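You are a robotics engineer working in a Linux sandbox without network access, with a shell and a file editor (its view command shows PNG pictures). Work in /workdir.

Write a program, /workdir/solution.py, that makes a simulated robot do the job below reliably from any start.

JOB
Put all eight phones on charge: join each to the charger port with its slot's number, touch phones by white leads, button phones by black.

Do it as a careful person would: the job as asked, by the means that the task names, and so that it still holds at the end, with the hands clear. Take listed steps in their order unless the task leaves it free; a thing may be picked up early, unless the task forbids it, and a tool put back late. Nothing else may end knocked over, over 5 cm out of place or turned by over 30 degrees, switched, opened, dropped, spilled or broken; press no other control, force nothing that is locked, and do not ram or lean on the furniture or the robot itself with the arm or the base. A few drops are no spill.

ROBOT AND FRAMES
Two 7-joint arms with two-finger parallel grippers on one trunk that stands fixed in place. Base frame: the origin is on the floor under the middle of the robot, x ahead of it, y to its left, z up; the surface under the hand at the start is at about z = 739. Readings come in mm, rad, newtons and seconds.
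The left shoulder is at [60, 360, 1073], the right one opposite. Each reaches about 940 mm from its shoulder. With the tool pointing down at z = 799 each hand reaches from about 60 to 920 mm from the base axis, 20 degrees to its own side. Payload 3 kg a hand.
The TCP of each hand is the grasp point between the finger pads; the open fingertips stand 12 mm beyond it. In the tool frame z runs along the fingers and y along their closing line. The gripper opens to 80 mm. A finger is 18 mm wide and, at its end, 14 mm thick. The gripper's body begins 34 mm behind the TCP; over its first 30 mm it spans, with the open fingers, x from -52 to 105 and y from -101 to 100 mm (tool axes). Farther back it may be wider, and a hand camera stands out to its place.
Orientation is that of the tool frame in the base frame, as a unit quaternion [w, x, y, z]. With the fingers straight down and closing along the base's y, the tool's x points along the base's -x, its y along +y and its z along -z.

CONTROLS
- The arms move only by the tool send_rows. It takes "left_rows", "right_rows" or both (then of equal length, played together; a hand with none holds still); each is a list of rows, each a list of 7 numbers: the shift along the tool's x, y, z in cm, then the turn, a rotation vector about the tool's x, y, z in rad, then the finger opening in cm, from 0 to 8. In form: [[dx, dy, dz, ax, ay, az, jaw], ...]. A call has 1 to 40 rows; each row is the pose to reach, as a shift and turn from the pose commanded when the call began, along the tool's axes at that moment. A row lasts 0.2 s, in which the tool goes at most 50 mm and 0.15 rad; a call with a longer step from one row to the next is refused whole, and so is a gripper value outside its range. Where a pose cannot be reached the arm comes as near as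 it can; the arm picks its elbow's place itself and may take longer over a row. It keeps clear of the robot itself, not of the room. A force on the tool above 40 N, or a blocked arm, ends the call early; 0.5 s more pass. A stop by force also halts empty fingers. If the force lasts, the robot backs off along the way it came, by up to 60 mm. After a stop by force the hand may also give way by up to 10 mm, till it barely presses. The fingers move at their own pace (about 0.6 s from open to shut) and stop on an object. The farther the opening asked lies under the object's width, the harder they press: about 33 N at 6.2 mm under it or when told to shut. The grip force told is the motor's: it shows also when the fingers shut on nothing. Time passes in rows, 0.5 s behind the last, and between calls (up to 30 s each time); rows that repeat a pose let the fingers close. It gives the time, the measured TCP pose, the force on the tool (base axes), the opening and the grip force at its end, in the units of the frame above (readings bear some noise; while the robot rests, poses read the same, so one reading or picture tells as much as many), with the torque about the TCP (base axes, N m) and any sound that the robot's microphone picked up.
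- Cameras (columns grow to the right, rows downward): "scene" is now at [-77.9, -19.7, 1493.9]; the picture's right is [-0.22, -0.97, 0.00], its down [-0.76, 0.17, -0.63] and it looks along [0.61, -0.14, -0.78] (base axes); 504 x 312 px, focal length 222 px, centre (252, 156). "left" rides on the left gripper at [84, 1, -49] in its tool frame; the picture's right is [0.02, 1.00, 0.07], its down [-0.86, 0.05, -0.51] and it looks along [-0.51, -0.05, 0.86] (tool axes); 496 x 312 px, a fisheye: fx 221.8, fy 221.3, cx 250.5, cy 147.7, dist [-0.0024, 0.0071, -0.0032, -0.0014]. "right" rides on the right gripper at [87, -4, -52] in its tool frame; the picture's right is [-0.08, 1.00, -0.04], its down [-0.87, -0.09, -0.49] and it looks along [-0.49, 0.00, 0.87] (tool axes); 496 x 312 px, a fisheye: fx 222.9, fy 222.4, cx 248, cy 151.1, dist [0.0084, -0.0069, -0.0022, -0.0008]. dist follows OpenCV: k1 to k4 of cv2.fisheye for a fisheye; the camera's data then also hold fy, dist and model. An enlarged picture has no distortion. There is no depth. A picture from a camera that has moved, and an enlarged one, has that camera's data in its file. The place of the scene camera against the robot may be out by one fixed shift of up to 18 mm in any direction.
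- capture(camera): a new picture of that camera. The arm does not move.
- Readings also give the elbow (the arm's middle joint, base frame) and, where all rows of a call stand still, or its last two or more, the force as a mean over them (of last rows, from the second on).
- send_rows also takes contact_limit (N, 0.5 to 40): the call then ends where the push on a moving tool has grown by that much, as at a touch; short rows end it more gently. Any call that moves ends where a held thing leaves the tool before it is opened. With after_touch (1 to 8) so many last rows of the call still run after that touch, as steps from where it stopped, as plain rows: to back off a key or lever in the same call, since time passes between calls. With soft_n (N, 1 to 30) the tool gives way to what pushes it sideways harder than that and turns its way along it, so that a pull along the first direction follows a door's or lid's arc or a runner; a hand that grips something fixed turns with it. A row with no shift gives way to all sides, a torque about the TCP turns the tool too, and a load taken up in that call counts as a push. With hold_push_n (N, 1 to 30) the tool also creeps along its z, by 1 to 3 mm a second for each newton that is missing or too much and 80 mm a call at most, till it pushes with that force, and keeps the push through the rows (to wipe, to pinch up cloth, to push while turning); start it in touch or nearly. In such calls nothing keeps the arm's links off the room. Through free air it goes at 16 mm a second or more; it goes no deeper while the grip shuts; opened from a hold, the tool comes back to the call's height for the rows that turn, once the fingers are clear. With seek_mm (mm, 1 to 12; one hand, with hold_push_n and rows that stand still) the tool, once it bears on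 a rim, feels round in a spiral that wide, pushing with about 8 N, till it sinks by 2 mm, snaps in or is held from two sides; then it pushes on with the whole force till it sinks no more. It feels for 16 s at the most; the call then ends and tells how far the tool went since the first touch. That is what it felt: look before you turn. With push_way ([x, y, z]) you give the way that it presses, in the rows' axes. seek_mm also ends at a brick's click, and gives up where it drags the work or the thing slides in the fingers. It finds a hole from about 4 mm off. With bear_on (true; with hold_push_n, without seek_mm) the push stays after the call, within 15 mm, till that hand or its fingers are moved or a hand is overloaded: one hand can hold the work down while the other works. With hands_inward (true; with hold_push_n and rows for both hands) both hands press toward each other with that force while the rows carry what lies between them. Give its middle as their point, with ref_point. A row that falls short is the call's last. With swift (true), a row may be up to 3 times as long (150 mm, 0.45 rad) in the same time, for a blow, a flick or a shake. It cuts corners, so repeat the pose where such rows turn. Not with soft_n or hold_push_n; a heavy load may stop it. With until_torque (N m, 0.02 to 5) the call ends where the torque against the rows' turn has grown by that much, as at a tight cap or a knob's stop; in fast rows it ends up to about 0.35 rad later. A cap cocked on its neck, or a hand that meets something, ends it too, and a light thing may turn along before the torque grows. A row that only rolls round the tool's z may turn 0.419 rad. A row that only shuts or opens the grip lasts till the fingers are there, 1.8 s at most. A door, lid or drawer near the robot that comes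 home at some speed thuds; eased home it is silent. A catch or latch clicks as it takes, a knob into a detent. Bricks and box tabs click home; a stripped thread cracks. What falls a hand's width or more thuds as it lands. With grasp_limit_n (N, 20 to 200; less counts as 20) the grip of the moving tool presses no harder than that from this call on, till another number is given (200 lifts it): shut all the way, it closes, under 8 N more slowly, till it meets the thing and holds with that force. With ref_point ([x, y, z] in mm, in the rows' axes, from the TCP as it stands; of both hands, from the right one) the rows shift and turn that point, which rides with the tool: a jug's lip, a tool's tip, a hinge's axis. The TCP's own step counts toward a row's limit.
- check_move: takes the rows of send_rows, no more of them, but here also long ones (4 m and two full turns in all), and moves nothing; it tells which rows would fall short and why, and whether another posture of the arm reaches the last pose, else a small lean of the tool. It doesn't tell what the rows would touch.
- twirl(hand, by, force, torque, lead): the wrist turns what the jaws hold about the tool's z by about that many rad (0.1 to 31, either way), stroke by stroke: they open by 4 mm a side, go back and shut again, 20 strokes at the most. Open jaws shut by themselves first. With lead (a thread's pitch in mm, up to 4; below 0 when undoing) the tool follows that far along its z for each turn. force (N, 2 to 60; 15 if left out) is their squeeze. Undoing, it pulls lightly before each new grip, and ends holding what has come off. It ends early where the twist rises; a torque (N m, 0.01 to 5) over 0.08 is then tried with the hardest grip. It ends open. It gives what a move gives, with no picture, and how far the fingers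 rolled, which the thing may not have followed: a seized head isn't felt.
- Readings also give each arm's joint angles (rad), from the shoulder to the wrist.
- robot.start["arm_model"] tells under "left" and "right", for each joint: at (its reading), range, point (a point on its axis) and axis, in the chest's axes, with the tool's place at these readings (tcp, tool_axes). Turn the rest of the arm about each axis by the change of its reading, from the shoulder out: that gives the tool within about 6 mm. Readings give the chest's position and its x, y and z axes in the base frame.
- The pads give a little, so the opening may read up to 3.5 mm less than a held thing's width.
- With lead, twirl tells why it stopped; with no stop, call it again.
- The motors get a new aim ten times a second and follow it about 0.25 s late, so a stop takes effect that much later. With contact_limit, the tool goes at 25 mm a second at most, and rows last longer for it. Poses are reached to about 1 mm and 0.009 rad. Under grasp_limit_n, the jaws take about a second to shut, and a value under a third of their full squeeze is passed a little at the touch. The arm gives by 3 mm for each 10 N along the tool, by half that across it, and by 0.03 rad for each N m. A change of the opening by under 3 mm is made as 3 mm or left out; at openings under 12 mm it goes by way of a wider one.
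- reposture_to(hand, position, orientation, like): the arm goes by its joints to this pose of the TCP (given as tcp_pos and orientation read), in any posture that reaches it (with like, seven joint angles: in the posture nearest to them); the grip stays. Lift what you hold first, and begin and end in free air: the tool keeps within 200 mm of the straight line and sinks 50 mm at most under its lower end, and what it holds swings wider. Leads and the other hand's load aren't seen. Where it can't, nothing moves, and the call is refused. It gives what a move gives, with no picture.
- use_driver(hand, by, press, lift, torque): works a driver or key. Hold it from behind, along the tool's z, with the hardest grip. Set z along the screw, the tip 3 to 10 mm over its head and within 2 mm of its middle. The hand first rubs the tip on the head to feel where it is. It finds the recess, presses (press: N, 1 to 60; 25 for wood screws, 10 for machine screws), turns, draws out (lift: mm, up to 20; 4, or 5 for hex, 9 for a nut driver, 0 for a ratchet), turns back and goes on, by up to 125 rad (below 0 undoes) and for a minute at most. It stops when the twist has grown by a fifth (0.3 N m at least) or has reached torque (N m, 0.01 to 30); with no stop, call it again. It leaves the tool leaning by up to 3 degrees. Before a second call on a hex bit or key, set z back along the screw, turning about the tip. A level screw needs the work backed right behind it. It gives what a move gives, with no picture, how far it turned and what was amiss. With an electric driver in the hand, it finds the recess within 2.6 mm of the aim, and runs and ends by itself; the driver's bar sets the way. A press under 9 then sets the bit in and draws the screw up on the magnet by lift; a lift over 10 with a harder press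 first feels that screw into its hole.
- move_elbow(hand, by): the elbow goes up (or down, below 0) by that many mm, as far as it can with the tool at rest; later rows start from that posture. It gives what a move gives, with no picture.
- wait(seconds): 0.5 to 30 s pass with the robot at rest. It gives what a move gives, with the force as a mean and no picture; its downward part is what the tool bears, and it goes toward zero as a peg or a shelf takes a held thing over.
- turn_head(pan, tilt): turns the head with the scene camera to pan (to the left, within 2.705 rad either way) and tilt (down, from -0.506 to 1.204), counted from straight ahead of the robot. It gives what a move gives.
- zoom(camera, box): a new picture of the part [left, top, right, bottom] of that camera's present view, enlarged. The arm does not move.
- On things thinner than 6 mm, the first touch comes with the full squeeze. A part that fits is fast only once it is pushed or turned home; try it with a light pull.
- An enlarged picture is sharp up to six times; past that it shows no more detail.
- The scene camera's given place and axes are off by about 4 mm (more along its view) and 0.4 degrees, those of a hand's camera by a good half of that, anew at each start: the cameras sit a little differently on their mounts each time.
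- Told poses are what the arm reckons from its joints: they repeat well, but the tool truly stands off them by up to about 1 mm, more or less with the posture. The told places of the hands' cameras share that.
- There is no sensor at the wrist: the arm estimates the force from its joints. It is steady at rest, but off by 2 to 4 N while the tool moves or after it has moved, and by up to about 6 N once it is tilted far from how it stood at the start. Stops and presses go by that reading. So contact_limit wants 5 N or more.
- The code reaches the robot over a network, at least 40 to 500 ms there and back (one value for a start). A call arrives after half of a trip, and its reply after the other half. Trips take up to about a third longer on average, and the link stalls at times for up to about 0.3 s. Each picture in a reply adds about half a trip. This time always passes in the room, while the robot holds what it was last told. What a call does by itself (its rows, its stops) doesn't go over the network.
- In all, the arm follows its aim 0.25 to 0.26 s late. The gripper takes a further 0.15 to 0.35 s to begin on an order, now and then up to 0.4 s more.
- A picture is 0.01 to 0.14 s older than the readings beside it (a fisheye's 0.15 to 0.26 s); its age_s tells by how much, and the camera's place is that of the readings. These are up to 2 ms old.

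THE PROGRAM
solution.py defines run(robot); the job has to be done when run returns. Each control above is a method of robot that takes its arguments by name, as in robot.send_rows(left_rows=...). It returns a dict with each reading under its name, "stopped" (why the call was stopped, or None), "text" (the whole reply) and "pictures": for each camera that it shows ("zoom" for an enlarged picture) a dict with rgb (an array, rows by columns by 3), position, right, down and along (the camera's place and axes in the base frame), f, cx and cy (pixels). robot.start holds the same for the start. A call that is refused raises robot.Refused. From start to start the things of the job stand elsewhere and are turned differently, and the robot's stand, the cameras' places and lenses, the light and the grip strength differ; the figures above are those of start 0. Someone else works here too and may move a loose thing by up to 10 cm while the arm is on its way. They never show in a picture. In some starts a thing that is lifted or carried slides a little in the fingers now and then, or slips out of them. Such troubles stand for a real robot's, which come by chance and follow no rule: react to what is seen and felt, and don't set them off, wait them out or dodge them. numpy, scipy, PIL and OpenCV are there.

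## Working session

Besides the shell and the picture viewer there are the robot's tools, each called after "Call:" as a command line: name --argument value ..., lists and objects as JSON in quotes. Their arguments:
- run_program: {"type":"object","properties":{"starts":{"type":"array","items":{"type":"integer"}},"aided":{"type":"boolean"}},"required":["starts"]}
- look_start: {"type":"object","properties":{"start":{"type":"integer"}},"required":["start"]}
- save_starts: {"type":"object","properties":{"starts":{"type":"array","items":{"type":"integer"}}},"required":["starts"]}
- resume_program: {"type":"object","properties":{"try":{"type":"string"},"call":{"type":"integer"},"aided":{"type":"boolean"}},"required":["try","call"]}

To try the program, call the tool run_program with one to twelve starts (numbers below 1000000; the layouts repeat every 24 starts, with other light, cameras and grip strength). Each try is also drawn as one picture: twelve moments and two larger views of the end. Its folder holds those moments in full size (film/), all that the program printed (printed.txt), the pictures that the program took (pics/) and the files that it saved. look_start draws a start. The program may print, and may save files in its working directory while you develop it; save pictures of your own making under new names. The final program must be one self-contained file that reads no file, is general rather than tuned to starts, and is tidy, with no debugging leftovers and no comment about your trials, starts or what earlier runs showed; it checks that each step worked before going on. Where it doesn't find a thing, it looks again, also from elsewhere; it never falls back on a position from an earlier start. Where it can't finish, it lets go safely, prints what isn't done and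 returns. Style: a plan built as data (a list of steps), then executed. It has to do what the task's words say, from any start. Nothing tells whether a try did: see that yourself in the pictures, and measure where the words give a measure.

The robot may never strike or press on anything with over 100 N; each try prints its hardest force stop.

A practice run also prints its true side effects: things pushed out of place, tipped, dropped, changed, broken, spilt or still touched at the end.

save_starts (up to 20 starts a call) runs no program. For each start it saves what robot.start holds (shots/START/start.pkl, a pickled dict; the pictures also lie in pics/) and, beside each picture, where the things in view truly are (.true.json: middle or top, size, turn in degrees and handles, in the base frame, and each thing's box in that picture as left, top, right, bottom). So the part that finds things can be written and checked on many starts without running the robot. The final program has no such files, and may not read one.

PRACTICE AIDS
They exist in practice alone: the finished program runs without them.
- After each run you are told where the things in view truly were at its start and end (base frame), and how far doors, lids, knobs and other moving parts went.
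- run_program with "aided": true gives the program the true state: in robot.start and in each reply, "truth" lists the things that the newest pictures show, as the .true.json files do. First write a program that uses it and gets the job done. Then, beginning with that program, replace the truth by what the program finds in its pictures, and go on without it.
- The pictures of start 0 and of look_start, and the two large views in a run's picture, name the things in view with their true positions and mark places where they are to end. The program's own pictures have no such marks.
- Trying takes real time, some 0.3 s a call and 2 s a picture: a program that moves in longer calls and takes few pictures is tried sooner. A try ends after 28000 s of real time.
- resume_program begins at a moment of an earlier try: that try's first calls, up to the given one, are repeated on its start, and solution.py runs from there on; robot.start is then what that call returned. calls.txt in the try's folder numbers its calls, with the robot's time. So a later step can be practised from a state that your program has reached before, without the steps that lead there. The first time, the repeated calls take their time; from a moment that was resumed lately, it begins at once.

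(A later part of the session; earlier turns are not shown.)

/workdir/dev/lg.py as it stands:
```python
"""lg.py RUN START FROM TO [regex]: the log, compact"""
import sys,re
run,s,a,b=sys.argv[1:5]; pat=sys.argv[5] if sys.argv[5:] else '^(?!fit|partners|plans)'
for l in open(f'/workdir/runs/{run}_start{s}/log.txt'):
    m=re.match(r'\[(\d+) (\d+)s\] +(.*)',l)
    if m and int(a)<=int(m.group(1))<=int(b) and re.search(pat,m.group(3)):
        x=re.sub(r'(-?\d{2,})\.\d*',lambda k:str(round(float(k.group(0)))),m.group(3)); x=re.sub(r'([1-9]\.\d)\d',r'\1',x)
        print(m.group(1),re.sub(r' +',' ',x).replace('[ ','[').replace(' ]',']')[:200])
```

```bash
cd /workdir && sed -n 1,340p parts/70_handle.py
```

```text
# ---------------------------------------------------------------- seeing a plug

def outermost(width, thick, radius, way):
    """The point of a rounded cross-section that lies farthest in a direction."""
    return np.sign(way) * vec(0, width / 2 - radius, thick / 2 - radius) + radius * way


def plug_edges(kind, eyes, whole=True):
    """The outlines (n, m, 2, 3) of a plug, or of its front, from the eyes (n, 3), all in its own frame."""
    toward = unit(eyes * (0, 1, 1))
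    aside = np.cross(toward, EX)
    body, pin = (kind.width, kind.thick, BODY_ROUND), (kind.pin_width, kind.pin_thick, kind.pin_round)
    tip = np.subtract(pin, kind.pin_round * vec(1, 1, 0.5))
    tip_ridge = outermost(*tip, toward) * np.sign(kind.pin - eyes[:, :1]) + kind.pin * EX
    front_ridge = np.where(eyes[:, :1] > 0, outermost(*pin, toward), outermost(*body, toward))
    back_ridge = outermost(*body, toward) - BODY_ROUND * toward - BODY * EX
    edges = []
    for way in (aside, -aside):
        side, pin_side = outermost(*body, way), outermost(*pin, way)
        edges += [(side - near * EX, side - far * EX)
                  for near, far in ((1, 4), (4, 7), (7, 12), (12, 17), (17, 22))[:5 if whole else 2]]
        edges += [(pin_side + x * EX, pin_side + (x + 0.33 * kind.pin) * EX) for x in kind.pin * vec(0.22, 0.55)]
        edges += [(tip_ridge, outermost(*tip, way) + kind.pin * EX),
                  (front_ridge, np.where(eyes[:, :1] > 0, pin_side, side))]
        edges += [(back_ridge, side - BODY_ROUND * way - BODY * EX),
                  (2.65 * way - (BODY + 2) * EX, 2.3 * way - (BODY + SLEEVE - 1) * EX)] * whole
    return np.moveaxis(np.array(edges), 2, 0)


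def fit_plug(views, kind, pose, limits, doubts=0.01, front_only=()):
    """The plug's pose near a given one, and how well it shows; some views may show its front only.

    The limits are shifts along its axes and turns about them, counted at the middle of its body.
    Where views of its front are to tell its distance, the third shift runs along the first view's sight.
    """
    ways = np.array([*pose[1].T[:2], unit(pose[0] - views[0].place) if front_only else pose[1][:, 2]])

    def poses(values):
        axes = pose[1] @ turn(values[:, 3:] * (0, 1, 1)) @ turn(values[:, 3:] * (1, 0, 0))
        return pose[0] + (values[:, :3] - BODY / 2 * EX) @ ways + BODY / 2 * axes[..., 0], axes

    def outline(view, values):
        places, axes = poses(values)
        eyes = ((view.place - places)[:, None] @ axes)[:, 0]
        edges = plug_edges(kind, eyes, view not in front_only)
        return places[:, None, None] + edges @ np.swapaxes(axes, 1, 2)[:, None]

    values, score = fit_outline(views, outline, limits, limits[:2].max(), doubts)
    found = tuple(part[0] for part in poses(values[None]))
    note("fit", views[0].picture["call"], kind.width, score, values[:3], np.degrees(values[3:]))  # dev
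    keep(f"fit{views[0].picture['call']}" if pose[1][2, 0] < -0.8 else f"lie{kind.width:.0f}_{views[0].picture['call']}", (*views, kind.width, found, pose, limits))  # dev
    return found, score


def recognise(views, plug, *stages):
    """The lying plug that the views show near a supposed one, fitted within ever closer limits, and how well."""
    fits = []
    for kind in (CHARGER_PLUG, PHONE_PLUGS[plug.colour]):
        place, axes = plug.pose
        for limits in stages:
            (place, axes), score = fit_plug(views, kind, (vec(*place[:2], 6.5), axes), limits)
        yaw, pitch, roll = Rotation.from_matrix(axes).as_euler("ZYX")
        fits.append((replace(plug, kind=kind, place=place, yaw=yaw, pitch=pitch, roll=roll), score))
    best = max(fits, key=lambda fit: fit[1])[0]; note("identify" if len(stages) == 1 else "lies", plug.colour, plug.kind.width, plug.likeness, "is", best.kind.width, *[f[1] for f in fits], best.place, np.degrees([best.yaw, best.pitch, best.roll]))  # dev
    return max(fits, key=lambda fit: fit[1] + 0.005 * (fit[0].kind is plug.kind))


def look_closer(arm, plug, above):
    """The plug as it shows from two places above it."""
    forward, aside = (unit(axis * (1, 1, 0)) for axis in above[1].T[:2])
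    shifts = [-55 * forward + 25 * aside, -55 * forward - 25 * aside, 45 * aside, -45 * aside, 45 * forward]
    views = []
    for pose in next((pair for pair in ([shifted(above, shift), above] for shift in shifts)
                      if arm.can_follow(pair, 12)), [above]):
        if not arm.follow([pose], jaw=70):
            raise Setback("the hand met something above the plug")
        views.append(arm.look(plug.at(-9), 36))
    stages = vec(7, 6, 3.3, 1.57, 0.2, 0.15), vec(2, 2, 3.3, 1.57, 0.25, 0.06)
    plug, score = recognise(views, plug, *stages)
    on_its_tip, tip_score = recognise(views, replace(plug, pitch=0.55), *stages)
    if max(score, tip_score) < 0.3:
        raise Setback("the plug is not where it was")
    if tip_score > score + 0.03: note("NOSEDOWN")  # dev
    return on_its_tip if tip_score > score + 0.03 else plug


# ---------------------------------------------------------------- taking hold of a lead

PADS_GIVE = 0.5
SHORT_END = 115.0   # a lead held farther behind its plug hangs down by both ends
AT_WALL = 190.0
# Turn and lift of a hand that takes a plug by its front and leaves the rest of it to the other hand.
FLAT_STANCES = [(0, -0.1), (np.pi, 0), (0, 0.25), (np.pi, -0.25), (0, 0.45)]
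EDGE_STANCES = [(0, -0.3), (0, -0.1), (0, -0.47)]
# Turn, opening and drawback of a hand that takes a cord.
CORD_STANCES = [(0, 9, 230), *((skew, 17 + 22 * abs(np.tan(skew)), 134 + 50 * abs(skew)) for skew in span(0.75, 0.25))]


def finger_drop(tool):
    """How far the fingers reach under the TCP."""
    return 12 * abs(tool[2, 2]) + 9 * abs(tool[2, 0])


@dataclass
class Hold:
    """A place to take a lead, so far behind the root of a plug's pin; yaw is the way toward its tip.

    With a jaw of 0 the shut fingers come down beside the cord, to rake it along.
    """
    plug: Plug
    behind: float
    centre: np.ndarray
    yaw: float
    skew: float
    lift: float
    jaw: float

    def tool(self, turned, lift):
        return attitude(self.yaw + self.skew + turned, lift)

    def pose(self, centre=None, turned=0.0):
        tool = self.tool(turned, self.lift)
        centre = self.centre if centre is None else centre
        return vec(*(centre - 5 * tool[:, 2])[:2], finger_drop(tool)), tool

    @property
    def opening(self):
        return [raised(self.pose(), 100), self.pose()]

    def litter(self, chart):
        """How much of any lead lies where the fingers come down."""
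        return chart.littered(self.centre, self.yaw + self.skew, (-10, 11), (self.jaw / 2 - 1, self.jaw / 2 + 15))

    def has_room(self, obstacles):
        return hand_gap(self.pose(), obstacles, self.jaw) > (2 if 0 < self.jaw < 15 else 4)

    @property
    def snags(self):
        """From 0 to 1: how likely a lead that lies across is to slide into the cord's bend as this one is lifted."""
        reach = abs(self.behind - FOLD)
        before_bend = np.sign(self.behind - FOLD) * np.subtract(self.plug.crossings, FOLD)
        return np.clip(before_bend[before_bend < reach] / 70 + 0.5, 0, min(reach / 70, 1)).max(initial=0)


def front_holds(chart, plug, obstacles):
    holds = [Hold(plug, 5 * abs(lift) - 2.5, plug.at(2.5 - 5 * abs(lift)), plug.yaw, skew, lift, plug.kind.width + 9)
             for skew, lift in (EDGE_STANCES if plug.on_edge else FLAT_STANCES)]
    note("front", plug.kind.width, plug.place, np.degrees(plug.yaw), [(h.litter(chart), round(hand_gap(h.pose(), obstacles))) for h in holds])  # dev
    return [hold for hold in holds if hold.litter(chart) < 10 and hold.has_room(obstacles)]


def any_holds(chart, plug, obstacles):
    """The places on a plug and its cord where the hand has room, each with its drawback."""
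    cord = chart.cord(plug)
    grips = [(60, Hold(plug, 11, plug.at(-11), plug.yaw, 0, 0, plug.kind.width + 9))]
    for i in range(12, 94, 2):
        behind, yaw = 4 * i, bearing(cord[i - 2] - cord[i + 2])
        if chart.read(chart.clutter, cord[i - 2:i + 3]).min() < 0.5:
            continue
        alone = chart.littered(cord[i], yaw, (-14, 15), (0.5, 9), plug) < 12
        for skew, jaw, drawback in CORD_STANCES if alone and behind < 280 else ():
            drawback += behind if behind <= SHORT_END else 160 + 1.5 * abs(behind - FOLD)
            grips.append((drawback, Hold(plug, behind, cord[i], yaw, skew, 0, jaw)))
        if AT_WALL < cord[i, 0] < cord[int(FOLD / 2) - i, 0] - 15 and abs(np.sin(yaw)) > 0.7:
            inside = cord[i] + (12 + 14 * abs(np.cos(yaw))) * EX
            grips.append((400 + 0.3 * abs(behind - FOLD), Hold(plug, FOLD, inside, np.pi, 0, 0, 0)))
    holds = []
    for drawback, grip in grips:
        litter = grip.litter(chart)
        for lift in (0, 0.25, -0.25, -0.45) if litter < (130 if grip.behind < BODY else 10 if grip.jaw else 40) else ():
            holds += [(drawback + 2 * litter + abs(lift) * (100 + 400 * abs(grip.skew)),
                       replace(grip, skew=grip.skew + flip, lift=lift)) for flip in (0, np.pi)]
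    return [(drawback, hold) for drawback, hold in holds if hold.has_room(obstacles)]


def check_grip(arm, kind=None):
    """Make sure that the fingers hold a plug of that kind (the right ones by its edges), or any part of a lead."""
    least, most = (kind.thick - 1.8, np.hypot(kind.width, kind.thick)) if kind else (0.4, 19)
    if kind and arm.name == "right":
        least, most = kind.width - 2.3, most if kind.pin_round else kind.width + 0.2
    if not least < arm.opening < most:
        raise Setback("the fingers do not hold what they should")


def close_on(arm, kind=None):
    arm.glide(jaw=0, rest=2)
    note("closed", arm.name, kind and kind.width, arm.opening, arm.reading("finger_force"), arm.force)  # dev
    check_grip(arm, kind)


def reach_and_close(arm, poses, jaw, kind=None):
    """Go along the poses and shut the fingers on a plug, or else draw back."""
    arm.glide(jaw=jaw, rest=3)
    try:
        if not arm.follow(poses[1:], pace=5, contact_limit=10):
            raise Setback("the fingers met something on their way to the plug")
        close_on(arm, kind)
    except Setback:
        arm.glide(jaw=jaw, rest=2)
        arm.follow(poses[-2::-1])
        raise


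def take_aim(arm, hold):
    """From above a hold on a plug, set the hold by a closer look."""
    plug = hold.plug = look_closer(arm, hold.plug, raised(hold.pose(), 70))
    hold.centre, hold.yaw, hold.jaw = plug.at(-hold.behind), plug.yaw, plug.kind.width + 9


def take_hold(arm, hold, kind=None):
    """From above a hold, feel the way down to the bench and shut the fingers; returns how high they stand."""
    pose = hold.pose()
    arm.glide(jaw=hold.jaw, rest=3)
    if (arm.follow([raised(pose, 30), raised(pose, 20), raised(pose, 12)])
            and arm.follow([raised(pose, 4)], pace=1.0, contact_limit=6)):
        arm.follow([raised(pose, -4.3)], pace=0.35, contact_limit=6)
    rise = arm.measured()[0][2] - pose[0][2] + (0.7 if hold.behind < BODY else 0.3)
    note("touch", rise, arm.force)  # dev
    if rise > 6.5:
        raise Setback("the fingers met something above the bench")
    arm.follow([raised(pose, rise)])
    if hold.jaw:
        close_on(arm, kind)
    return rise


def carry(arm, stops, kind=None):
    """Take what the fingers hold through poses or postures."""
    for stop in stops:
        if isinstance(stop, tuple):
            arrived = arm.follow([stop])
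        else:
            arrived = arm.swing(stop) or not arm.reply["stopped"] and arm.follow([arm.linkage.pose(stop)])
        if not arrived:
            raise Setback("the hand was stopped with the lead")
        if "pop" in arm.reply.get("heard", ""):
            raise Setback("the lead was pulled out of its port")
        if np.linalg.norm(arm.force) > 9: note("FORCE", arm.force)  # dev
        check_grip(arm, kind)


def release(arm):
    """Open the fingers and go up. A cord is let go from a little height, or it may spring up onto a finger."""
    if arm.opening < 6:
        arm.glide(vec(*arm.position[:2], max(arm.position[2], 52)), pace=10)
    arm.glide(jaw=min(max(arm.opening + 10, 20), 80), rest=3)
    arm.glide(arm.position + 15 * EZ)
    room = gap(placed(HAND[FINGERS], arm.position, arm.tool), HAND[FINGERS, 3], FIXTURES)
    arm.glide(jaw=np.clip(10 + 2 * room, arm.jaw, 80), rest=3)
    arm.glide(vec(*arm.position[:2], max(arm.position[2], 112)), pace=30)


def lay_down(arm, pose):
    """Lower a lead gently to the bench, or till its cord is taut, and let go."""
    arm.follow([pose], pace=5, contact_limit=8)
    if np.linalg.norm(arm.position - pose[0]) > 12: note("EARLY", arm.position - pose[0], arm.force)  # dev
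    release(arm)


def put_down(arm, places):
    """Take the lead by some places to a spot on the bench and let go of it, if there is a way."""
    note("PUT DOWN", arm.name, arm.opening, places[-1])  # dev
    arm.other.park()
    for turned in (0, 0.8, -0.8, 1.6, -1.6):
        tool = turn(EZ * turned) @ plumb(arm.tool)
        low = places[-1] + 38 * EZ, tool
        through = [(arm.position + vec(-40, 0, 60), plumb(arm.tool)), *((place, tool) for place in places[:-1])]
        chain = arm.onward(through, [raised(low, 70), low])
        if chain:
            carry(arm, chain)
            return lay_down(arm, low)


# ---------------------------------------------------------------- from hand to hand

SLANT = 0.6   # of the right hand's fingers against the plug, so that its cord passes the gripper
IN_HAND = turn(EY * SLANT) @ vec(-2, 0, 25), turn(EY * SLANT) @ np.column_stack([EZ, -EY, EX])


def meetings(place):
    """Poses in which a plug can pass from the left hand to the right, with its cord hanging between them."""
    between = turn(EX * (np.pi / 2 - SLANT) / 2) @ np.column_stack([-EZ, EX, -EY])
    return [(place + ahead * EX, turn(EY * tilt) @ between) for tilt in (0.9, 1.15, 0.65, -0.7) for ahead in (0, 25)]


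def drawn_back(pose):
    return shifted(pose, -70 * pose[1][:, 2])


def taking(meeting):
    """The right hand's way to a plug that is held out: square to its face, which keeps the cord behind the fingers."""
    pose = holding(meeting, IN_HAND)
    return [shifted(pose, 60 * meeting[1][:, 2]), pose]


def roll_in_grip(plug, opening):
    """How a plug is rolled between the fingers: mostly flat or on edge, but it may jam by its corners."""
    kind, rolls = plug.kind, np.radians(span(90, 3))
    across = np.column_stack([0 * rolls, np.cos(rolls), np.sin(rolls)])
    widths = 2 * np.sum(outermost(kind.width, kind.thick, BODY_ROUND, across) * across, 1)
    doubts = (((widths - PADS_GIVE - opening) / 0.4) ** 2 + (np.sin(rolls - plug.roll) / 0.3) ** 2
              + 4 * (np.abs(np.sin(2 * rolls)) > 0.01))
    return np.pi / 4 * (opening > kind.width + 0.8) if kind.pin_round else rolls[doubts.argmin()]


def held_pose(plug, tool_pose, roll=0.0):
    """The pose in the tool frame that a lying plug takes when the fingers shut on it."""
    place, axes = relative(plug.pose, tool_pose)
    along = unit(axes[:, 0] * (1, 0, 1))
    squared = np.column_stack([along, EY, np.cross(along, EY)])
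    return place * (1, 0, 1), squared @ turn(EX * roll)


def offers(hold, held, start, place):
    """Ways for the left hand from a hold, by a start, to a meeting; each with the plug's pose there."""
    tool, rolls = hold.tool(0, 0), np.radians(range(0, 360, 90 if hold.plug.kind.pin_round else 180))
    for meeting in meetings(place):
        sides = [holding((meeting[0], meeting[1] @ turn(EX * roll)), held) for roll in rolls]
        offer = max(sides, key=lambda pose: pose[1][:, 2] @ (meeting[1][:, 2] - 0.5 * EZ))
        taker = [ball(*sphere) for sphere in zip(placed(HAND, *holding(meeting, IN_HAND)), HAND[:, 3])]
        least = wrapped(bearing(plumb(offer[1])[:, 0]) - bearing(tool[:, 0]))
        for turned in (least, least - np.copysign(2 * np.pi, least)) if hand_gap(offer, taker[16:]) > 5 else ():
            through = [(start + share * (meeting[0] - start), turn(EZ * share * turned) @ tool)
                       for share in np.linspace(0, 1, 4)]
            yield Way(hold.opening, through, [offer, drawn_back(offer)]), meeting


def hold_out(arm, hold, start, place):
    """From above a plug, take it by its front and hold it out at a meeting; returns its pose there."""
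    def offer(roll, from_bench):
        if roll: note("ROLLED", np.degrees(roll))  # dev
        for way, meeting in offers(hold, held_pose(hold.plug, taken, roll), start, place):
            chain = arm.onward(way.through if from_bench else [], way.ending)
            if chain and len(arm.other.postures(taking(meeting))):
                carry(arm, chain, kind)
                note("offered", meeting[0], arm.opening, arm.joints)  # dev
                return meeting
        raise Setback("the hands can't meet")

    kind = hold.plug.kind
```

```bash
cd /workdir && sed -n 340,665p parts/70_handle.py
```

```text
    kind = hold.plug.kind
    take_hold(arm, hold, kind)
    taken, opening = arm.measured(), arm.opening
    carry(arm, hold.opening[:1], kind)
    pose = offer(roll_in_grip(hold.plug, opening), True)
    settled = arm.opening < opening - 0.8
    if settled: note("SETTLED")  # dev
    return offer(np.pi / 2 * (arm.opening < kind.thick + 1), False) if settled else pose


def take_over(arm, kind, meeting, way_on):
    """Take the plug from the other hand; returns the postures that lead to the ending of its way on."""
    giver, opening = arm.other, taking(meeting)
    chain = begin(arm, Way(opening, [(meeting[0], plumb(opening[0][1])), *way_on.through], way_on.ending))
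    reach_and_close(arm, opening, kind.width + 14, kind)
    giver.glide(jaw=giver.opening + 10, rest=2)
    giver.follow([drawn_back((giver.position, giver.tool))])
    giver.park()
    return chain


# ---------------------------------------------------------------- plugging in

UPRIGHT = np.column_stack([-EZ, -EY, -EX])
PROBES = [(0, 0), (0, 0), (0, 0), (1.3, 0), (-1.3, 0), (0, 1.3), (0, -1.3), (2.6, 0), (-2.6, 0)]
HOVER = 7.0
FINGER_CORNER = vec(9, 0, 12)   # the lowest edge of the slanted fingers


def poised(mouth, kind, held, depth=0.0):
    """The tool's pose that has the plug upright with its tip that deep in the mouth."""
    roll = np.arctan2(held[1][1, 2], -held[1][1, 1]) if kind.pin_round else 0
    return holding((mouth + (kind.pin - depth) * EZ, UPRIGHT @ turn(EX * roll)), held)


def way_in(mouth, kind, stops):
    """The right hand's last poses: by some places of the plug's tip beside the mouth, down to the seat."""
    return [shifted(poised(mouth, kind, IN_HAND), stop) for stop in [*stops, -kind.pin * EZ]]


def watch(arm, mouth):
    """Put the left hand where its camera sees a mouth from the side."""
    for azimuth in (1.4, 1.5, 1.25):
        toward = -np.cos(0.45) * heading(azimuth) - np.sin(0.45) * EZ
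        across = unit(np.cross(toward, EZ))
        upright = np.column_stack([across, np.cross(toward, across), toward])
        stands = [holding((mouth - distance * toward, upright @ turn(EZ * roll)), (arm.lens_place, arm.lens_axes))
                  for distance in (320, 400) for roll in np.pi + vec(0, 0.8, -0.8, 1.6, -1.6)]
        for stand in stands:
            if arm.travel(arm.postures([stand], WITH_CORDS + [row + ball(0 * EZ, 25) for row in arm.other.bulk()])):
                note("watch", azimuth, stand[0], arm.joints)  # dev
                return
    raise Setback("the left hand can't watch the plug go in")


class Insertion:
    """The right hand seats the plug that it holds, guided by the cameras of both hands."""

    def __init__(self, arm, kind, mouth):
        self.arm, self.kind, self.mouth = arm, kind, mouth
        self.held = IN_HAND
        self.stand_off = (self.tip - mouth)[0]
        self.in_charger = kind is CHARGER_PLUG
        self.mouth_shows = True   # whether the side view last showed the mouth in its place
        self.background = self.side_view()

    @property
    def tip(self):
        place, axes = nested(self.arm.measured(), self.held)
        return place + self.kind.pin * axes[:, 0]

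    @property
    def sunk(self):
        return self.mouth[2] - self.tip[2]

    def poise(self, depth, aside=(0, 0), pace=2):
        self.arm.follow([poised(self.mouth + vec(*aside, 0), self.kind, self.held, depth)], pace=pace)

    def side_view(self):
        return self.arm.other.look(self.mouth + vec(-6, 0, 16), 38)

    def sight(self):
        """See how the plug stands to the mouth, and take that as the way it is held; False if it doesn't show."""
        arm, kind = self.arm, self.kind
        own, side = views = arm.look((self.mouth + self.tip) / 2 + 12 * EZ, 33), self.side_view()
        for view, hand, limits in zip(views, (arm, arm.other), (vec(0, 1.4, 2), vec(2.8, 0, 2.5))):
            errors = hand.sight_errors[self.in_charger]
            if self.sunk < -4:
                found, score = find_rim(view, self.mouth, kind.rim, limits)
                ray = unit(self.mouth - view.place)
                if score > (0.5 if self.in_charger else 0.37):
                    errors.append(np.cross(ray, np.cross(found - self.mouth, ray)))
                self.mouth_shows = score > 0.37
                note("  mouth", errors[-1], score)  # dev
            view.place, view.keen = view.place - np.median(errors[-3:], 0), True
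        side.take_away(self.background)
        pose, roll = nested(arm.measured(), self.held), 0.84 * (arm.opening > kind.width)
        pose, _ = fit_plug([own], kind, pose, vec(11, 3.5, 0, roll, 0, 0.1), vec(5, 1, 1, 1, 1, 3) / 100)
        pose, score = fit_plug(views, kind, pose, vec(1.5, 0.3, 12, 0, 0.6, 0.01), vec(1, 1, 30, 1, 40, 1) / 100,
                               front_only=[side])
        if score > 0.55:
            self.held = relative(pose, arm.measured())
        return score > 0.55

    def push_on(self, unloaded, most, travel):
        """Push down step by step till the force has grown that much; True once the plug snaps home."""
        arm = self.arm
        for _ in range(int(travel / 2.5)):
            if ("snap" in arm.heard or np.linalg.norm(arm.force - unloaded) > most or self.sunk > self.kind.pin + 7
                    or not arm.glide(arm.position - 2.5 * EZ, pace=1.5)):
                break
            note("  push", self.sunk, arm.force, arm.opening)  # dev
        return "snap" in arm.heard

    def rock(self):
        """Tip a jammed plug a little each way, till it slips on; True if it snaps home."""
        arm, sunk = self.arm, self.sunk
        position, tool = arm.position, arm.tool
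        pivot = self.tip + position - arm.measured()[0]
        for axis in (EY, -EY, EX, -EX, 0 * EZ):
            tilt = turn(0.045 * axis)
            arm.follow([(pivot + tilt @ (position - pivot), tilt @ tool)], rest=1)
            note("  rock", axis, self.sunk, arm.force)  # dev
            if "snap" in arm.heard or self.sunk > sunk + 1.5:
                break
        return "snap" in arm.heard

    def sweep(self, attempt):
        """Skim the tip over the mouth, to push aside a cord across it; later attempts go farther, both ways."""
        if not self.in_charger:
            way = [(9, -24), (-3, 13)] if attempt % 2 else [(9, 24), (-3, -13)]
        elif attempt % 2:
            way = [(20, 14), (-26, 14), (-26, 3), (0, 2.5)]
        else:
            way = [(-38, 14), (22, 14), (22, 3), (0, 2.5)] if attempt else [(-38, 12), (7, 2.5)]
        for depth, (x, y) in [(-14, way[0]), (-1.4, way[0]), *((-0.8, place) for place in way[1:])]:
            self.poise(depth, (max(x, self.stand_off), y), pace=6)

    def probe(self, aside, entered):
        """Lower the plug and push, harder once it has entered; True if it snaps home, and is still lightly pressed."""
        arm, pin = self.arm, self.kind.pin
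        self.poise(-1.0 if self.in_charger else -1.9, aside)
        aim = 2 * vec(*aside) - (self.tip - self.mouth)[:2]
        self.poise(-1.0 if self.in_charger else -1.3, aim)
        unloaded = arm.force
        self.poise(5, aim, pace=1.5)
        note("  probe", aside, self.sunk, arm.force - unloaded, self.tip - self.mouth)  # dev
        snapped = self.push_on(unloaded, 13, pin + 10) or (entered or self.sunk > 1.2) and (
            self.push_on(unloaded, 18, pin + 5) or self.rock() or self.push_on(unloaded, 27, pin + 3))
        if snapped:
            arm.glide(arm.position - 2 * EZ, pace=1)
            note("SEATED", self.kind.width, aside, self.sunk, (arm.force - unloaded)[2], self.tip - self.mouth)  # dev
        arm.glide(vec(*arm.position[:2], arm.measured()[0][2] - 2.5 * snapped), pace=4)
        return snapped

    def loosen(self):
        """Open the fingers just clear of the plug, away from its neighbour."""
        arm = self.arm
        arm.glide(arm.position + 0.7 * EY, jaw=max(arm.opening + 3.3, 12.2), rest=2)

    def press_home(self):
        """Press on the back of a plug that stands part of the way in."""
        arm = self.arm
        note("PRESS HOME", self.sunk)  # dev
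        height, above = arm.position[2], self.tip + (self.kind.pin + BODY + 2) * EZ - arm.tool @ FINGER_CORNER
        self.loosen()
        arm.glide(vec(*arm.position[:2], above[2]), above, pace=5)
        arm.glide(jaw=6.2, rest=3)
        snapped = self.push_on(arm.force, 29, self.kind.pin + 14)
        if snapped:
            arm.glide(arm.position - 2 * EZ, pace=1)
        arm.glide(above, pace=5)
        arm.glide(above - 22 * EX, vec(above[0] - 22, above[1], height), pace=8, jaw=14)
        return snapped

    def hover(self):
        """Bring the plug over the mouth till two sights agree; False if the hand can't seat it as it is held."""
        arm, crowded = self.arm, self.in_charger
        self.sight()
        for _ in range(3):
            place, tool = poised(self.mouth, self.kind, self.held, 0.6 * self.kind.pin)
            askew = np.linalg.norm(self.held[1][:, 0] - IN_HAND[1][:, 0])
            if (place[2] - finger_drop(tool) < self.mouth[2] or askew > (0.6 if crowded else 0.35)
                    or askew > 0.25 and not arm.can_follow([(place, tool)], -3)):
                note("ASKEW", place, askew)  # dev
                self.held = IN_HAND
                return False
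            if crowded and self.tip[0] < self.mouth[0] - 8:
                self.poise(-HOVER, (-18, 2.5), pace=6)
            self.poise(-HOVER, (0, 2.5 * crowded), pace=6)
            expected = self.tip
            if self.sight() and np.linalg.norm(self.tip - expected) < 2.2:
                break
            note("RESIGHT", self.tip - expected)  # dev
        return True

    def seat(self, above, near):
        """From a pose above the mouth, by one near it, bring the plug in; True if it snaps home.

        A phone comes up with a plug that has caught in it, so the hand rises no farther till the mouth shows.
        A plug that is twice found far off is held too badly, and is given up.
        """
        arm, pin, caught, far_off = self.arm, self.kind.pin, False, 0
        arm.heard = ""
        for attempt, aside in enumerate(PROBES):
            if not caught:
                carry(arm, [above, near] if attempt else [near], self.kind)
                if far_off > 1:
                    break
                if not self.hover():
                    far_off += 1
                    continue
                if attempt or not self.kind.pin_round:
                    self.sweep(attempt)
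            if self.probe((0, 0) if caught else aside, caught):
                return True
            felt = self.sunk
            if (felt > max(pin / 2, 3.5) - 2 and self.sight() and max(pin / 2, 3.5) < self.sunk < min(felt + 2, pin + 1)
                    and np.linalg.norm((self.tip - self.mouth)[:2]) < 3):
                return self.press_home()
            note("  no snap, sunk", felt, self.sunk, self.tip - self.mouth)  # dev
            arm.glide(arm.position + (HOVER + np.clip(felt, self.sunk, 12)) * EZ, pace=2)
            far_off += felt > pin + 1
            if not self.in_charger:
                self.sight()
                caught = not self.mouth_shows
                if caught: note("CAUGHT")  # dev
        if caught:
            self.poise(1)
        return caught and self.press_home()

    def let_go(self):
        """Draw the fingers back off the plug, let its cord fall free, and straighten the hand on the way up."""
        arm, in_charger = self.arm, self.in_charger
        if "truth" in arm.reply and in_charger: arm.robot.capture(camera="right"), arm.robot.capture(camera="left")  # dev
        if not arm.jaw:
            self.loosen()
            arm.glide(arm.position + (vec(-30, 0, 6) if in_charger else vec(-20, 0, 4)), pace=8)
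        with suppress(Setback):
            arm.other.park()
        for jaw in (38, 59, 80) if in_charger else ():
            arm.glide(arm.position + 12 * EY, jaw=jaw, rest=1)
        back_out(arm, *([(-30, 90, 280), (40, -15, 65)] if in_charger else [(-55, 10, 170), (0, 0, 30)]))


def back_out(arm, clear, slack):
    """Go up gently by one shift; where a cord holds the hand back, tip it off at the other, or slip out aside."""
    position, tool = arm.position, arm.tool

    def pose(shift, straightened, yaw=0.0):
        return position + shift, turn(EZ * yaw) @ turn(EY * straightened) @ tool

    def passes(*way):
        return arm.follow([*way, pose(clear, 0.5)], pace=6, contact_limit=7) or not arm.reply["stopped"]

    if passes(pose((-12, 4, 45), 0.1), pose((-26, 10, 128), 0.4)):
        return
    for yaw in (0.3, -0.3, 0.5, -0.5):
        tipped, aside = pose(slack, 0, yaw), pose((-10, np.copysign(150, yaw), 0), 0.5)
        for loose, *way in ([tipped, raised(tipped, 130)], [pose(0, 0.5), aside, raised(aside, clear[2])]):
            note("HOOKED", arm.position, arm.force)  # dev
            arm.follow([loose], pace=6, jaw=12, contact_limit=12)
            if passes(*way):
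                return
    raise Setback("a cord holds the hand back")


def go_above_port(arm, pose):
    """Bring the hand to where a way to a pose at a plug's sleeve begins; returns that way."""
    opening = [shifted(pose, shift) for shift in ((-50, 0, 120), (-26, 0, 20), (-26, 0, 0), (0, 0, 0))]
    arm.other.park()
    if not arm.travel(arm.postures(opening)):
        raise Setback("the hand finds no way to the port")
    return opening


def pull_out(arm, port):
    """Draw a plug out of its port by its sleeve."""
    note("UNPLUG")  # dev
    opening = go_above_port(arm, (port + vec(-3, 0, BODY + 15.5), attitude(np.pi, 0)))
    reach_and_close(arm, opening, 15)
    arm.follow([raised(opening[-1], 24)], pace=2)
    if "pop" in arm.heard:
        carry(arm, opening[:1])
    else:
        release(arm)


def press_down(arm, port):
    """Press on the back of the plug in a port, astride its sleeve, and feel that it is home."""
    tool = poised(port, CHARGER_PLUG, IN_HAND)[1]
    home, proud = (port + BODY * EZ - tool @ FINGER_CORNER, tool), np.inf
    opening = go_above_port(arm, raised(home, 7))
    arm.glide(jaw=15, rest=3)
    if arm.follow(opening[1:], pace=5, contact_limit=10):
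        arm.glide(jaw=7.2, rest=3)
        unloaded = arm.force
        for depth in np.arange(3, 13, 1.5):
            if not arm.follow([raised(home, -depth)], pace=1) or np.linalg.norm(arm.force - unloaded) > 25:
                break
        proud = arm.measured()[0][2] - home[0][2]
        note("pressed", proud, arm.force - unloaded, arm.opening)  # dev
        arm.follow([raised(home, proud + 2)], pace=4)
        arm.glide(jaw=15, rest=3)
    arm.glide(vec(min(arm.position[0], port[0] - 28), *arm.position[1:]), pace=6)
    arm.glide(jaw=80, rest=3)
    back_out(arm, (-30, 10, 230), (40, -15, 65))
    if abs(proud) > 1.5:
        raise Setback("the plug does not feel home")


def plug_in(arm, kind, chain, ending, mouth):
    """Carry the plug in the right hand to a mouth and seat it there."""
    *approach, near, _ = ending
    carry(arm, [*chain, *approach], kind)
    watch(arm.other, mouth)
    insertion = Insertion(arm, kind, mouth)
    seated = insertion.seat(approach[-1], near)
    if seated or arm.jaw:
        insertion.let_go()
    else:
        arm.follow([near, *approach[::-1]])
    if not seated:
        raise Setback("the plug does not go in")
```

```bash
cd /workdir && python dev/lg.py 053 96 1280 1640 | cut -c1-200; echo ------; python dev/lg.py 053 104 1040 1975 | cut -c1-170 | grep -v -E "sight|hover|probe|watch|STEP" | head -90
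```

```text
1282 STEP connect 2
1290 plugs []
1299 identify white 12 0.98 is 12 0.65 0.74 [152 -220 6.3] [102 0.69 -3.4]
1300 identify white 12 0.92 is 12 0.61 0.70 [80 -195 7.0] [114 -2.5 -2.6]
1301 identify white 16 0.92 is 16 0.71 0.42 [-0.32 -389 5.2] [-168 5.9 2.0]
1302 identify white 16 0.85 is 16 0.70 0.46 [111 -228 4.6] [102 8.8 -1.8]
1302 plugs [(16, 0, -389, -168, 2, 0.92), (16, 111, -228, 102, -2, 0.85), (12, 152, -220, 102, -3, 0.98), (12, 80, -195, 114, -3, 0.92)]
1302 CROSSED [-0.32 -389 5.2] 138 362
1302 CROSSED [111 -228 4.6] 193 283
1302 holds [(240, 2, 514), (176, 5, 682), (11, 10, 698), (56, 8, 713), (80, 8, 724), (72, 8, 731)]
1305 reach right white 16 [194 -334 5.2] -46 hold 240 -0.75 0 to [-18 -400 14]
1305 move_lead right white 16 drag 
1309 touch 0.08 [-0.58 -1.0 0.]
1311 closed right None 2.5 37 [-0.39 0.76 -0.9]
1326 plugs []
1335 identify white 12 0.97 is 12 0.67 0.76 [70 -252 6.6] [47 -0.91 -0.87]
1336 identify white 16 0.96 is 16 0.73 0.45 [-172 -294 7.1] [133 -3.2 -25]
1337 identify white 12 0.96 is 12 0.68 0.75 [62 -321 4.1] [46 11 -1.6]
1338 identify white 16 0.96 is 16 0.76 0.45 [49 -307 4.6] [45 8.6 -1.2]
1338 plugs [(16, -172, -294, 133, -25, 0.96), (16, 49, -307, 45, -1, 0.96), (12, 70, -252, 47, -1, 0.97), (12, 62, -321, 46, -2, 0.96)]
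1338 CROSSED [-172 -294 7.1] 170 320
1338 holds [(216, 0, 324), (192, 0, 353), (216, 0, 372), (232, 0, 382), (176, 0, 390), (216, 0, 396)]
1340 reach right white 16 [-42 -406 4.6] -135 hold 216 0.00 0 to [-85 70 12]
1340 move_lead right white 16 
1344 touch 0.08 [0.47 -0.55 -0.6]
1346 closed right None 1.8 37 [0.15 -0.39 -0.1]
1376 identify white 16 0.88 is 16 0.74 0.45 [-58 191 3.8] [68 13 3.1]
1377 identify white 12 0.86 is 12 0.65 0.72 [-92 186 7.5] [118 -4.8 -19]
1377 plugs [(16, -58, 191, 68, 3, 0.88), (12, -92, 186, 118, -19, 0.86)]
1377 far end [-88 275 0.]
1377 front 16 [-58 191 3.8] 68 [(0, 9), (0, 10), (0, 14), (0, 14), (0, 9)]
1380 reach left white 16 [-57 193 3.8] 68 hold -2.0 0 -0.10 to [-98 245 453]
1385 lies white 16 0.88 is 16 0.62 0.38 [-59 189 2.4] [68 2.7 -8.6]
1385 lies white 16 0.88 is 16 0.49 0.34 [-59 189 3.4] [69 13 17]
1389 touch 0.54 [-2.9 0.25 0.3]
1391 closed left 16 15 37 [-2.7 -0.02 0.6]
1401 offered [-120 171 435] 15 [-0. -0.32 0.46 2.3 1.4 1.5 -1.1]
1406 closed right 16 15 37 [-1.6 -0.2 2.9]
1425 watch 1.4 [31 260 162] [-0.54 0.55 1.0 2.2 -0.06 0.6 -1.3]
1429 mouth [-0.07 -0.23 -0.23] 0.69
1429 mouth [-0.67 -0.11 0.44] 0.64
1433 mouth [0.04 -0.02 0.11] 0.65
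1433 mouth [-0.55 -0.19 0.57] 0.60
1439 probe (0, 0) 2.8 [-0.9 1.6 5.3] [0.11 0.1 -2.8]
1440 push 3.9 [-1.9 0.07 9.4] 15
1441 push 4.8 [-2.0 -0.04 15] 15
1442 push 7.0 [-2.0 0.26 14] 15
1443 push 9.4 [-2.5 0.2 16] 15
1444 SEATED 16 (0, 0) 9.3 21 [0.16 -0.23 -9.3]
1469 identify white 12 0.98 is 12 0.61 0.69 [-82 264 4.6] [118 8.6 -70]
1469 plugs [(12, -82, 264, 118, -70, 0.98)]
1469 free end [-82 264 4.6] 118 off [6.2 -11 4.6]
1469 front 12 [-82 264 4.6] 118 [(0, 70), (0, 84), (0, 64)]
1472 reach left white 12 [-82 264 4.6] 118 hold -1.0 0 -0.30 to [-183 182 277]
1477 lies white 12 0.98 is 12 0.32 0.44 [-81 262 8.7] [117 0.81 -79]
1477 lies white 12 0.98 is 12 0.32 0.41 [-81 263 7.7] [119 19 -79]
1481 touch 1.0 [-2.0 0.26 0.4]
1483 closed left 12 7.1 38 [-1.6 0.92 -0.2]
1484 ROLLED -90
1490 offered [-120 171 230] 7.1 [-0.48 -0.73 1.8 2.6 1.2 -0.19 -0.37]
1496 closed right 12 12 37 [0.51 0.77 2.1]
1511 watch 1.4 [170 239 282] [-0.61 0.74 1.2 1.9 -0.51 0.34 -1.6]
1515 mouth [-0.02 0.42 0.] 0.54
1515 mouth [-0.1 -0.18 0.41] 0.65
1518 mouth [0.02 0.6 0.14] 0.49
1518 mouth [-0.25 -0.17 0.44] 0.63
1524 probe (0, 0) 1.9 [1.5 0.88 6.1] [-0.33 0.09 -1.9]
1525 push 3.1 [-1.7 2.1 9.8] 12
1526 push 5.5 [-2.5 0.6 9.4] 12
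1527 SEATED 12 (0, 0) 5.7 14 [-0.26 -0.14 -5.7]
1535 STEP connect 1
1543 plugs []
1552 identify white 16 0.96 is 16 0.71 0.47 [-127 -414 7.1] [16 -2.9 -1.0]
1552 plugs [(16, -127, -414, 16, -1, 0.96)]
1554 reach right white 16 [-138 -417 7.1] 16 hold 11 0 0 to [-85 139 12]
1554 move_lead right white 16 
1559 lies white 16 0.96 is 16 0.62 0.36 [-128 -414 3.3] [16 -0.8 2.9]
1559 lies white 16 0.96 is 16 0.55 0.34 [-127 -414 4.7] [16 -1.7 -2.7]
1563 touch 0.88 [-2.0 0.87 0.6]
1565 closed right None 15 37 [0.27 1.9 -0.4]
1570 STOPPED reposture_to stopped (right hand): the held thing left the tool; the commanded pose is now the measured one
1570 HEARD reposture_to thud
1570 SETBACK the hand was stopped with the lead
1575 setback the hand was stopped with the lead
1575 STEP connect 1
1583 plugs []
1591 plugs []
1598 plugs []
1605 plugs []
1613 plugs []
1621 plugs []
1621 SETBACK no white lead could be laid ready
1621 setback no white lead could be laid ready
1621 STEP connect 1
1629 plugs []
1637 plugs []
------
1040 identify white 16 0.94 is 16 0.67 0.43 [25 194 7.7] [-98 -5.9 41]
1041 identify white 12 0.94 is 12 0.62 0.68 [66 188 7.6] [-98 -5.5 -2.6]
1041 plugs [(16, 25, 194, -98, 41, 0.94), (12, 67, 188, -98, -3, 0.94)]
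1049 identify white 16 0.97 is 16 0.75 0.46 [31 -214 6.1] [104 1.5 -2.8]
1050 identify white 12 0.96 is 12 0.64 0.70 [70 -203 7.4] [105 -4.6 -3.1]
1050 plugs [(16, 31, -214, 104, -3, 0.97), (12, 70, -203, 105, -3, 0.96)]
1050 UNPLUG
1055 closed right None 3.3 30 [0.91 1.3 3.5]
1056 HEARD send_rows pop
1057 SETBACK the lead's free end could not be taken
1057 PUT DOWN right 3.7 [-85 120 0.]
1065 EARLY [0.01 -0.14 13] [-0.49 0.9 1.7]
1070 setback the lead's free end could not be taken
1079 identify white 12 0.96 is 12 0.57 0.70 [-94 -94 6.0] [-139 2.1 21]
1080 identify white 16 0.94 is 16 0.66 0.43 [25 194 7.7] [-98 -5.9 42]
1081 identify white 12 0.94 is 12 0.62 0.67 [67 188 7.7] [-98 -5.7 -2.8]
1082 identify white 12 0.89 is 16 0.62 0.58 [-86 132 5.8] [-118 3.2 83]
1082 plugs [(16, 25, 194, -98, 42, 0.94), (16, -86, 132, -118, 83, 0.89), (12, -94, -94, -139, 21, 0.96), (12, 67, 188, -98, -3, 0.94)]
1082 far end [-88 215 0.]
1082 front 16 [-86 132 5.8] -118 [(100, 12), (94, 15), (106, 8)]
1082 far end [-88 215 0.]
1082 front 16 [25 194 7.7] -98 [(0, -10), (0, -9), (0, -5), (0, -5), (0, 3)]
1085 reach left white 16 [26 205 7.7] -98 hold 11 3.1 -0.25 to [-85 222 14]
1085 move_lead left white 16 
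1090 lies white 16 0.94 is 16 0.61 0.34 [25 193 3.4] [-98 1.9 6.7]
1090 lies white 16 0.94 is 12 0.32 0.33 [23 194 8.3] [-99 9.9 -1.7]
1094 touch 0.41 [0.61 1.2 1.6]
1096 closed left None 15 30 [0.61 0.99 1.3]
1121 identify white 12 0.97 is 12 0.63 0.71 [-34 413 4.3] [30 10 9.4]
1122 identify white 12 0.95 is 12 0.58 0.69 [-94 -94 6.0] [-138 2.1 23]
1123 identify white 16 0.94 is 16 0.67 0.44 [-76 202 4.1] [-50 12 25]
1124 identify white 12 0.89 is 16 0.66 0.62 [-85 132 5.2] [-117 6.1 83]
1124 plugs [(16, -76, 202, -50, 25, 0.94), (16, -85, 132, -117, 83, 0.89), (12, -34, 413, 30, 9, 0.97), (12, -94, -94, -138, 23, 0.95)]
1124 far end [-115 163 0.]
1124 front 16 [-85 132 5.2] -117 [(91, 12), (86, 15), (96, 8)]
1124 far end [-88 215 0.]
1124 front 16 [-76 202 4.1] -50 [(0, 16), (0, 46), (0, 50), (0, 67), (0, 67)]
1129 reach left white 16 [-74 200 4.1] -50 hold -2.0 0 -0.10 to [-98 94 453]
1134 lies white 16 0.94 is 16 0.60 0.34 [-76 203 3.4] [-52 17 2.6]
1134 lies white 16 0.94 is 16 0.59 0.34 [-76 203 3.3] [-52 17 2.6]
1138 touch 0.43 [0.72 2.4 1.4]
1140 closed left 16 15 30 [0.81 1.7 1.1]
1153 offered [-120 20 435] 15 [-1.1 0.99 2.0 2.4 0.32 0.77 -0.44]
1159 closed right 16 15 31 [0.82 1.9 1.4]
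1185 mouth [0. 0.27 -0.02] 0.70
1185 mouth [0.02 0.31 -0.66] 0.69
1189 mouth [0.05 0.34 0.15] 0.62
1189 mouth [0.07 0.32 -0.7] 0.67
1196 push 3.5 [-0.79 0.91 9.9] 15
1197 push 4.6 [-0.99 1.0 12] 15
1198 push 6.7 [-0.39 0.7 10] 15
1199 push 8.9 [-0.38 1.8 13] 15
1200 SEATED 16 (0, 0) 8.9 19 [0.09 -0.04 -8.9]
1224 identify white 12 0.99 is 12 0.63 0.71 [-94 231 5.6] [116 3.9 1.3]
1225 identify white 12 0.95 is 12 0.59 0.70 [-94 -94 6.0] [-138 2.0 23]
1226 identify white 12 0.80 is 16 0.66 0.64 [-77 151 2.9] [67 17 -85]
1226 plugs [(16, -77, 151, 67, -85, 0.8), (12, -94, 231, 116, 1, 0.99), (12, -94, -94, -138, 23, 0.95)]
1233 identify white 12 0.97 is 12 0.60 0.69 [-94 231 6.6] [112 -0.87 0.44]
1234 identify white 12 0.96 is 12 0.57 0.70 [-94 -94 6.0] [-139 2.0 20]
1235 identify white 12 0.85 is 16 0.62 0.58 [-86 131 5.8] [-115 3.3 85]
1235 plugs [(16, -86, 131, -115, 85, 0.85), (12, -94, 231, 112, 0, 0.97), (12, -94, -94, -139, 21, 0.96)]
1235 free end [-94 231 6.6] 112 off [-5.6 16 6.6]
1235 front 12 [-94 231 6.6] 112 [(2, 85), (2, 37), (2, 60), (2, 12), (3, 47)]
1238 reach left white 12 [-94 233 6.6] 112 hold -2.0 0 -0.10 to [-99 84 247]
1243 lies white 12 0.97 is 12 0.47 0.68 [-95 230 3.7] [117 10 -0.75]
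1243 lies white 12 0.97 is 12 0.48 0.68 [-95 230 3.7] [117 10 -0.74]
1247 touch 0.03 [0.9 0.59 0.6]
1249 closed left 12 12 29 [0.7 0.39 0.7]
1257 offered [-120 13 230] 12 [-0.38 0.07 0.97 2.5 1.4 1.1 -1.5]
1262 closed right 12 12 30 [0.1 0.4 1.9]
1281 mouth [-0.04 -0.39 -0.13] 0.53
1281 mouth [0.26 0.23 -0.57] 0.63
1284 mouth [-0.05 -0.24 -0.24] 0.42
1284 mouth [0.35 0.23 -0.61] 0.47
1291 push 1.0 [1.1 3.2 9.8] 12
1292 push 3.3 [-0.86 5.0 14] 12
1293 push 6.1 [-0.14 7.4 17] 12
1294 SEATED 12 (0, 0) 6.1 22 [0.32 0.23 -6.1]
1310 identify white 12 0.96 is 12 0.58 0.70 [-95 -95 6.0] [-139 2.1 20]
1311 identify white 12 0.88 is 16 0.62 0.58 [-87 131 5.7] [-115 3.4 84]
1311 plugs [(16, -87, 131, -115, 84, 0.88), (12, -95, -95, -139, 20, 0.96)]
1311 far end [-88 245 0.]
1311 front 16 [-87 131 5.7] -115 [(101, 12), (94, 15), (109, 8)]
1314 reach left white 16 [-82 141 5.7] -115 hold 11 0 0 to [-85 221 12]
1314 move_lead left white 16 
1319 lies white 16 0.88 is 16 0.59 0.50 [-86 131 8.1] [-114 0.24 85]
1319 lies white 16 0.88 is 16 0.47 0.40 [-86 131 6.8] [-113 13 85]
1323 touch 3.3 [-0.59 1.6 2.8]
1325 closed left None 17 30 [0.01 1. 1.8]
1350 identify white 12 0.90 is 12 0.61 0.64 [-62 322 7.1] [32 -2.9 31]
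```

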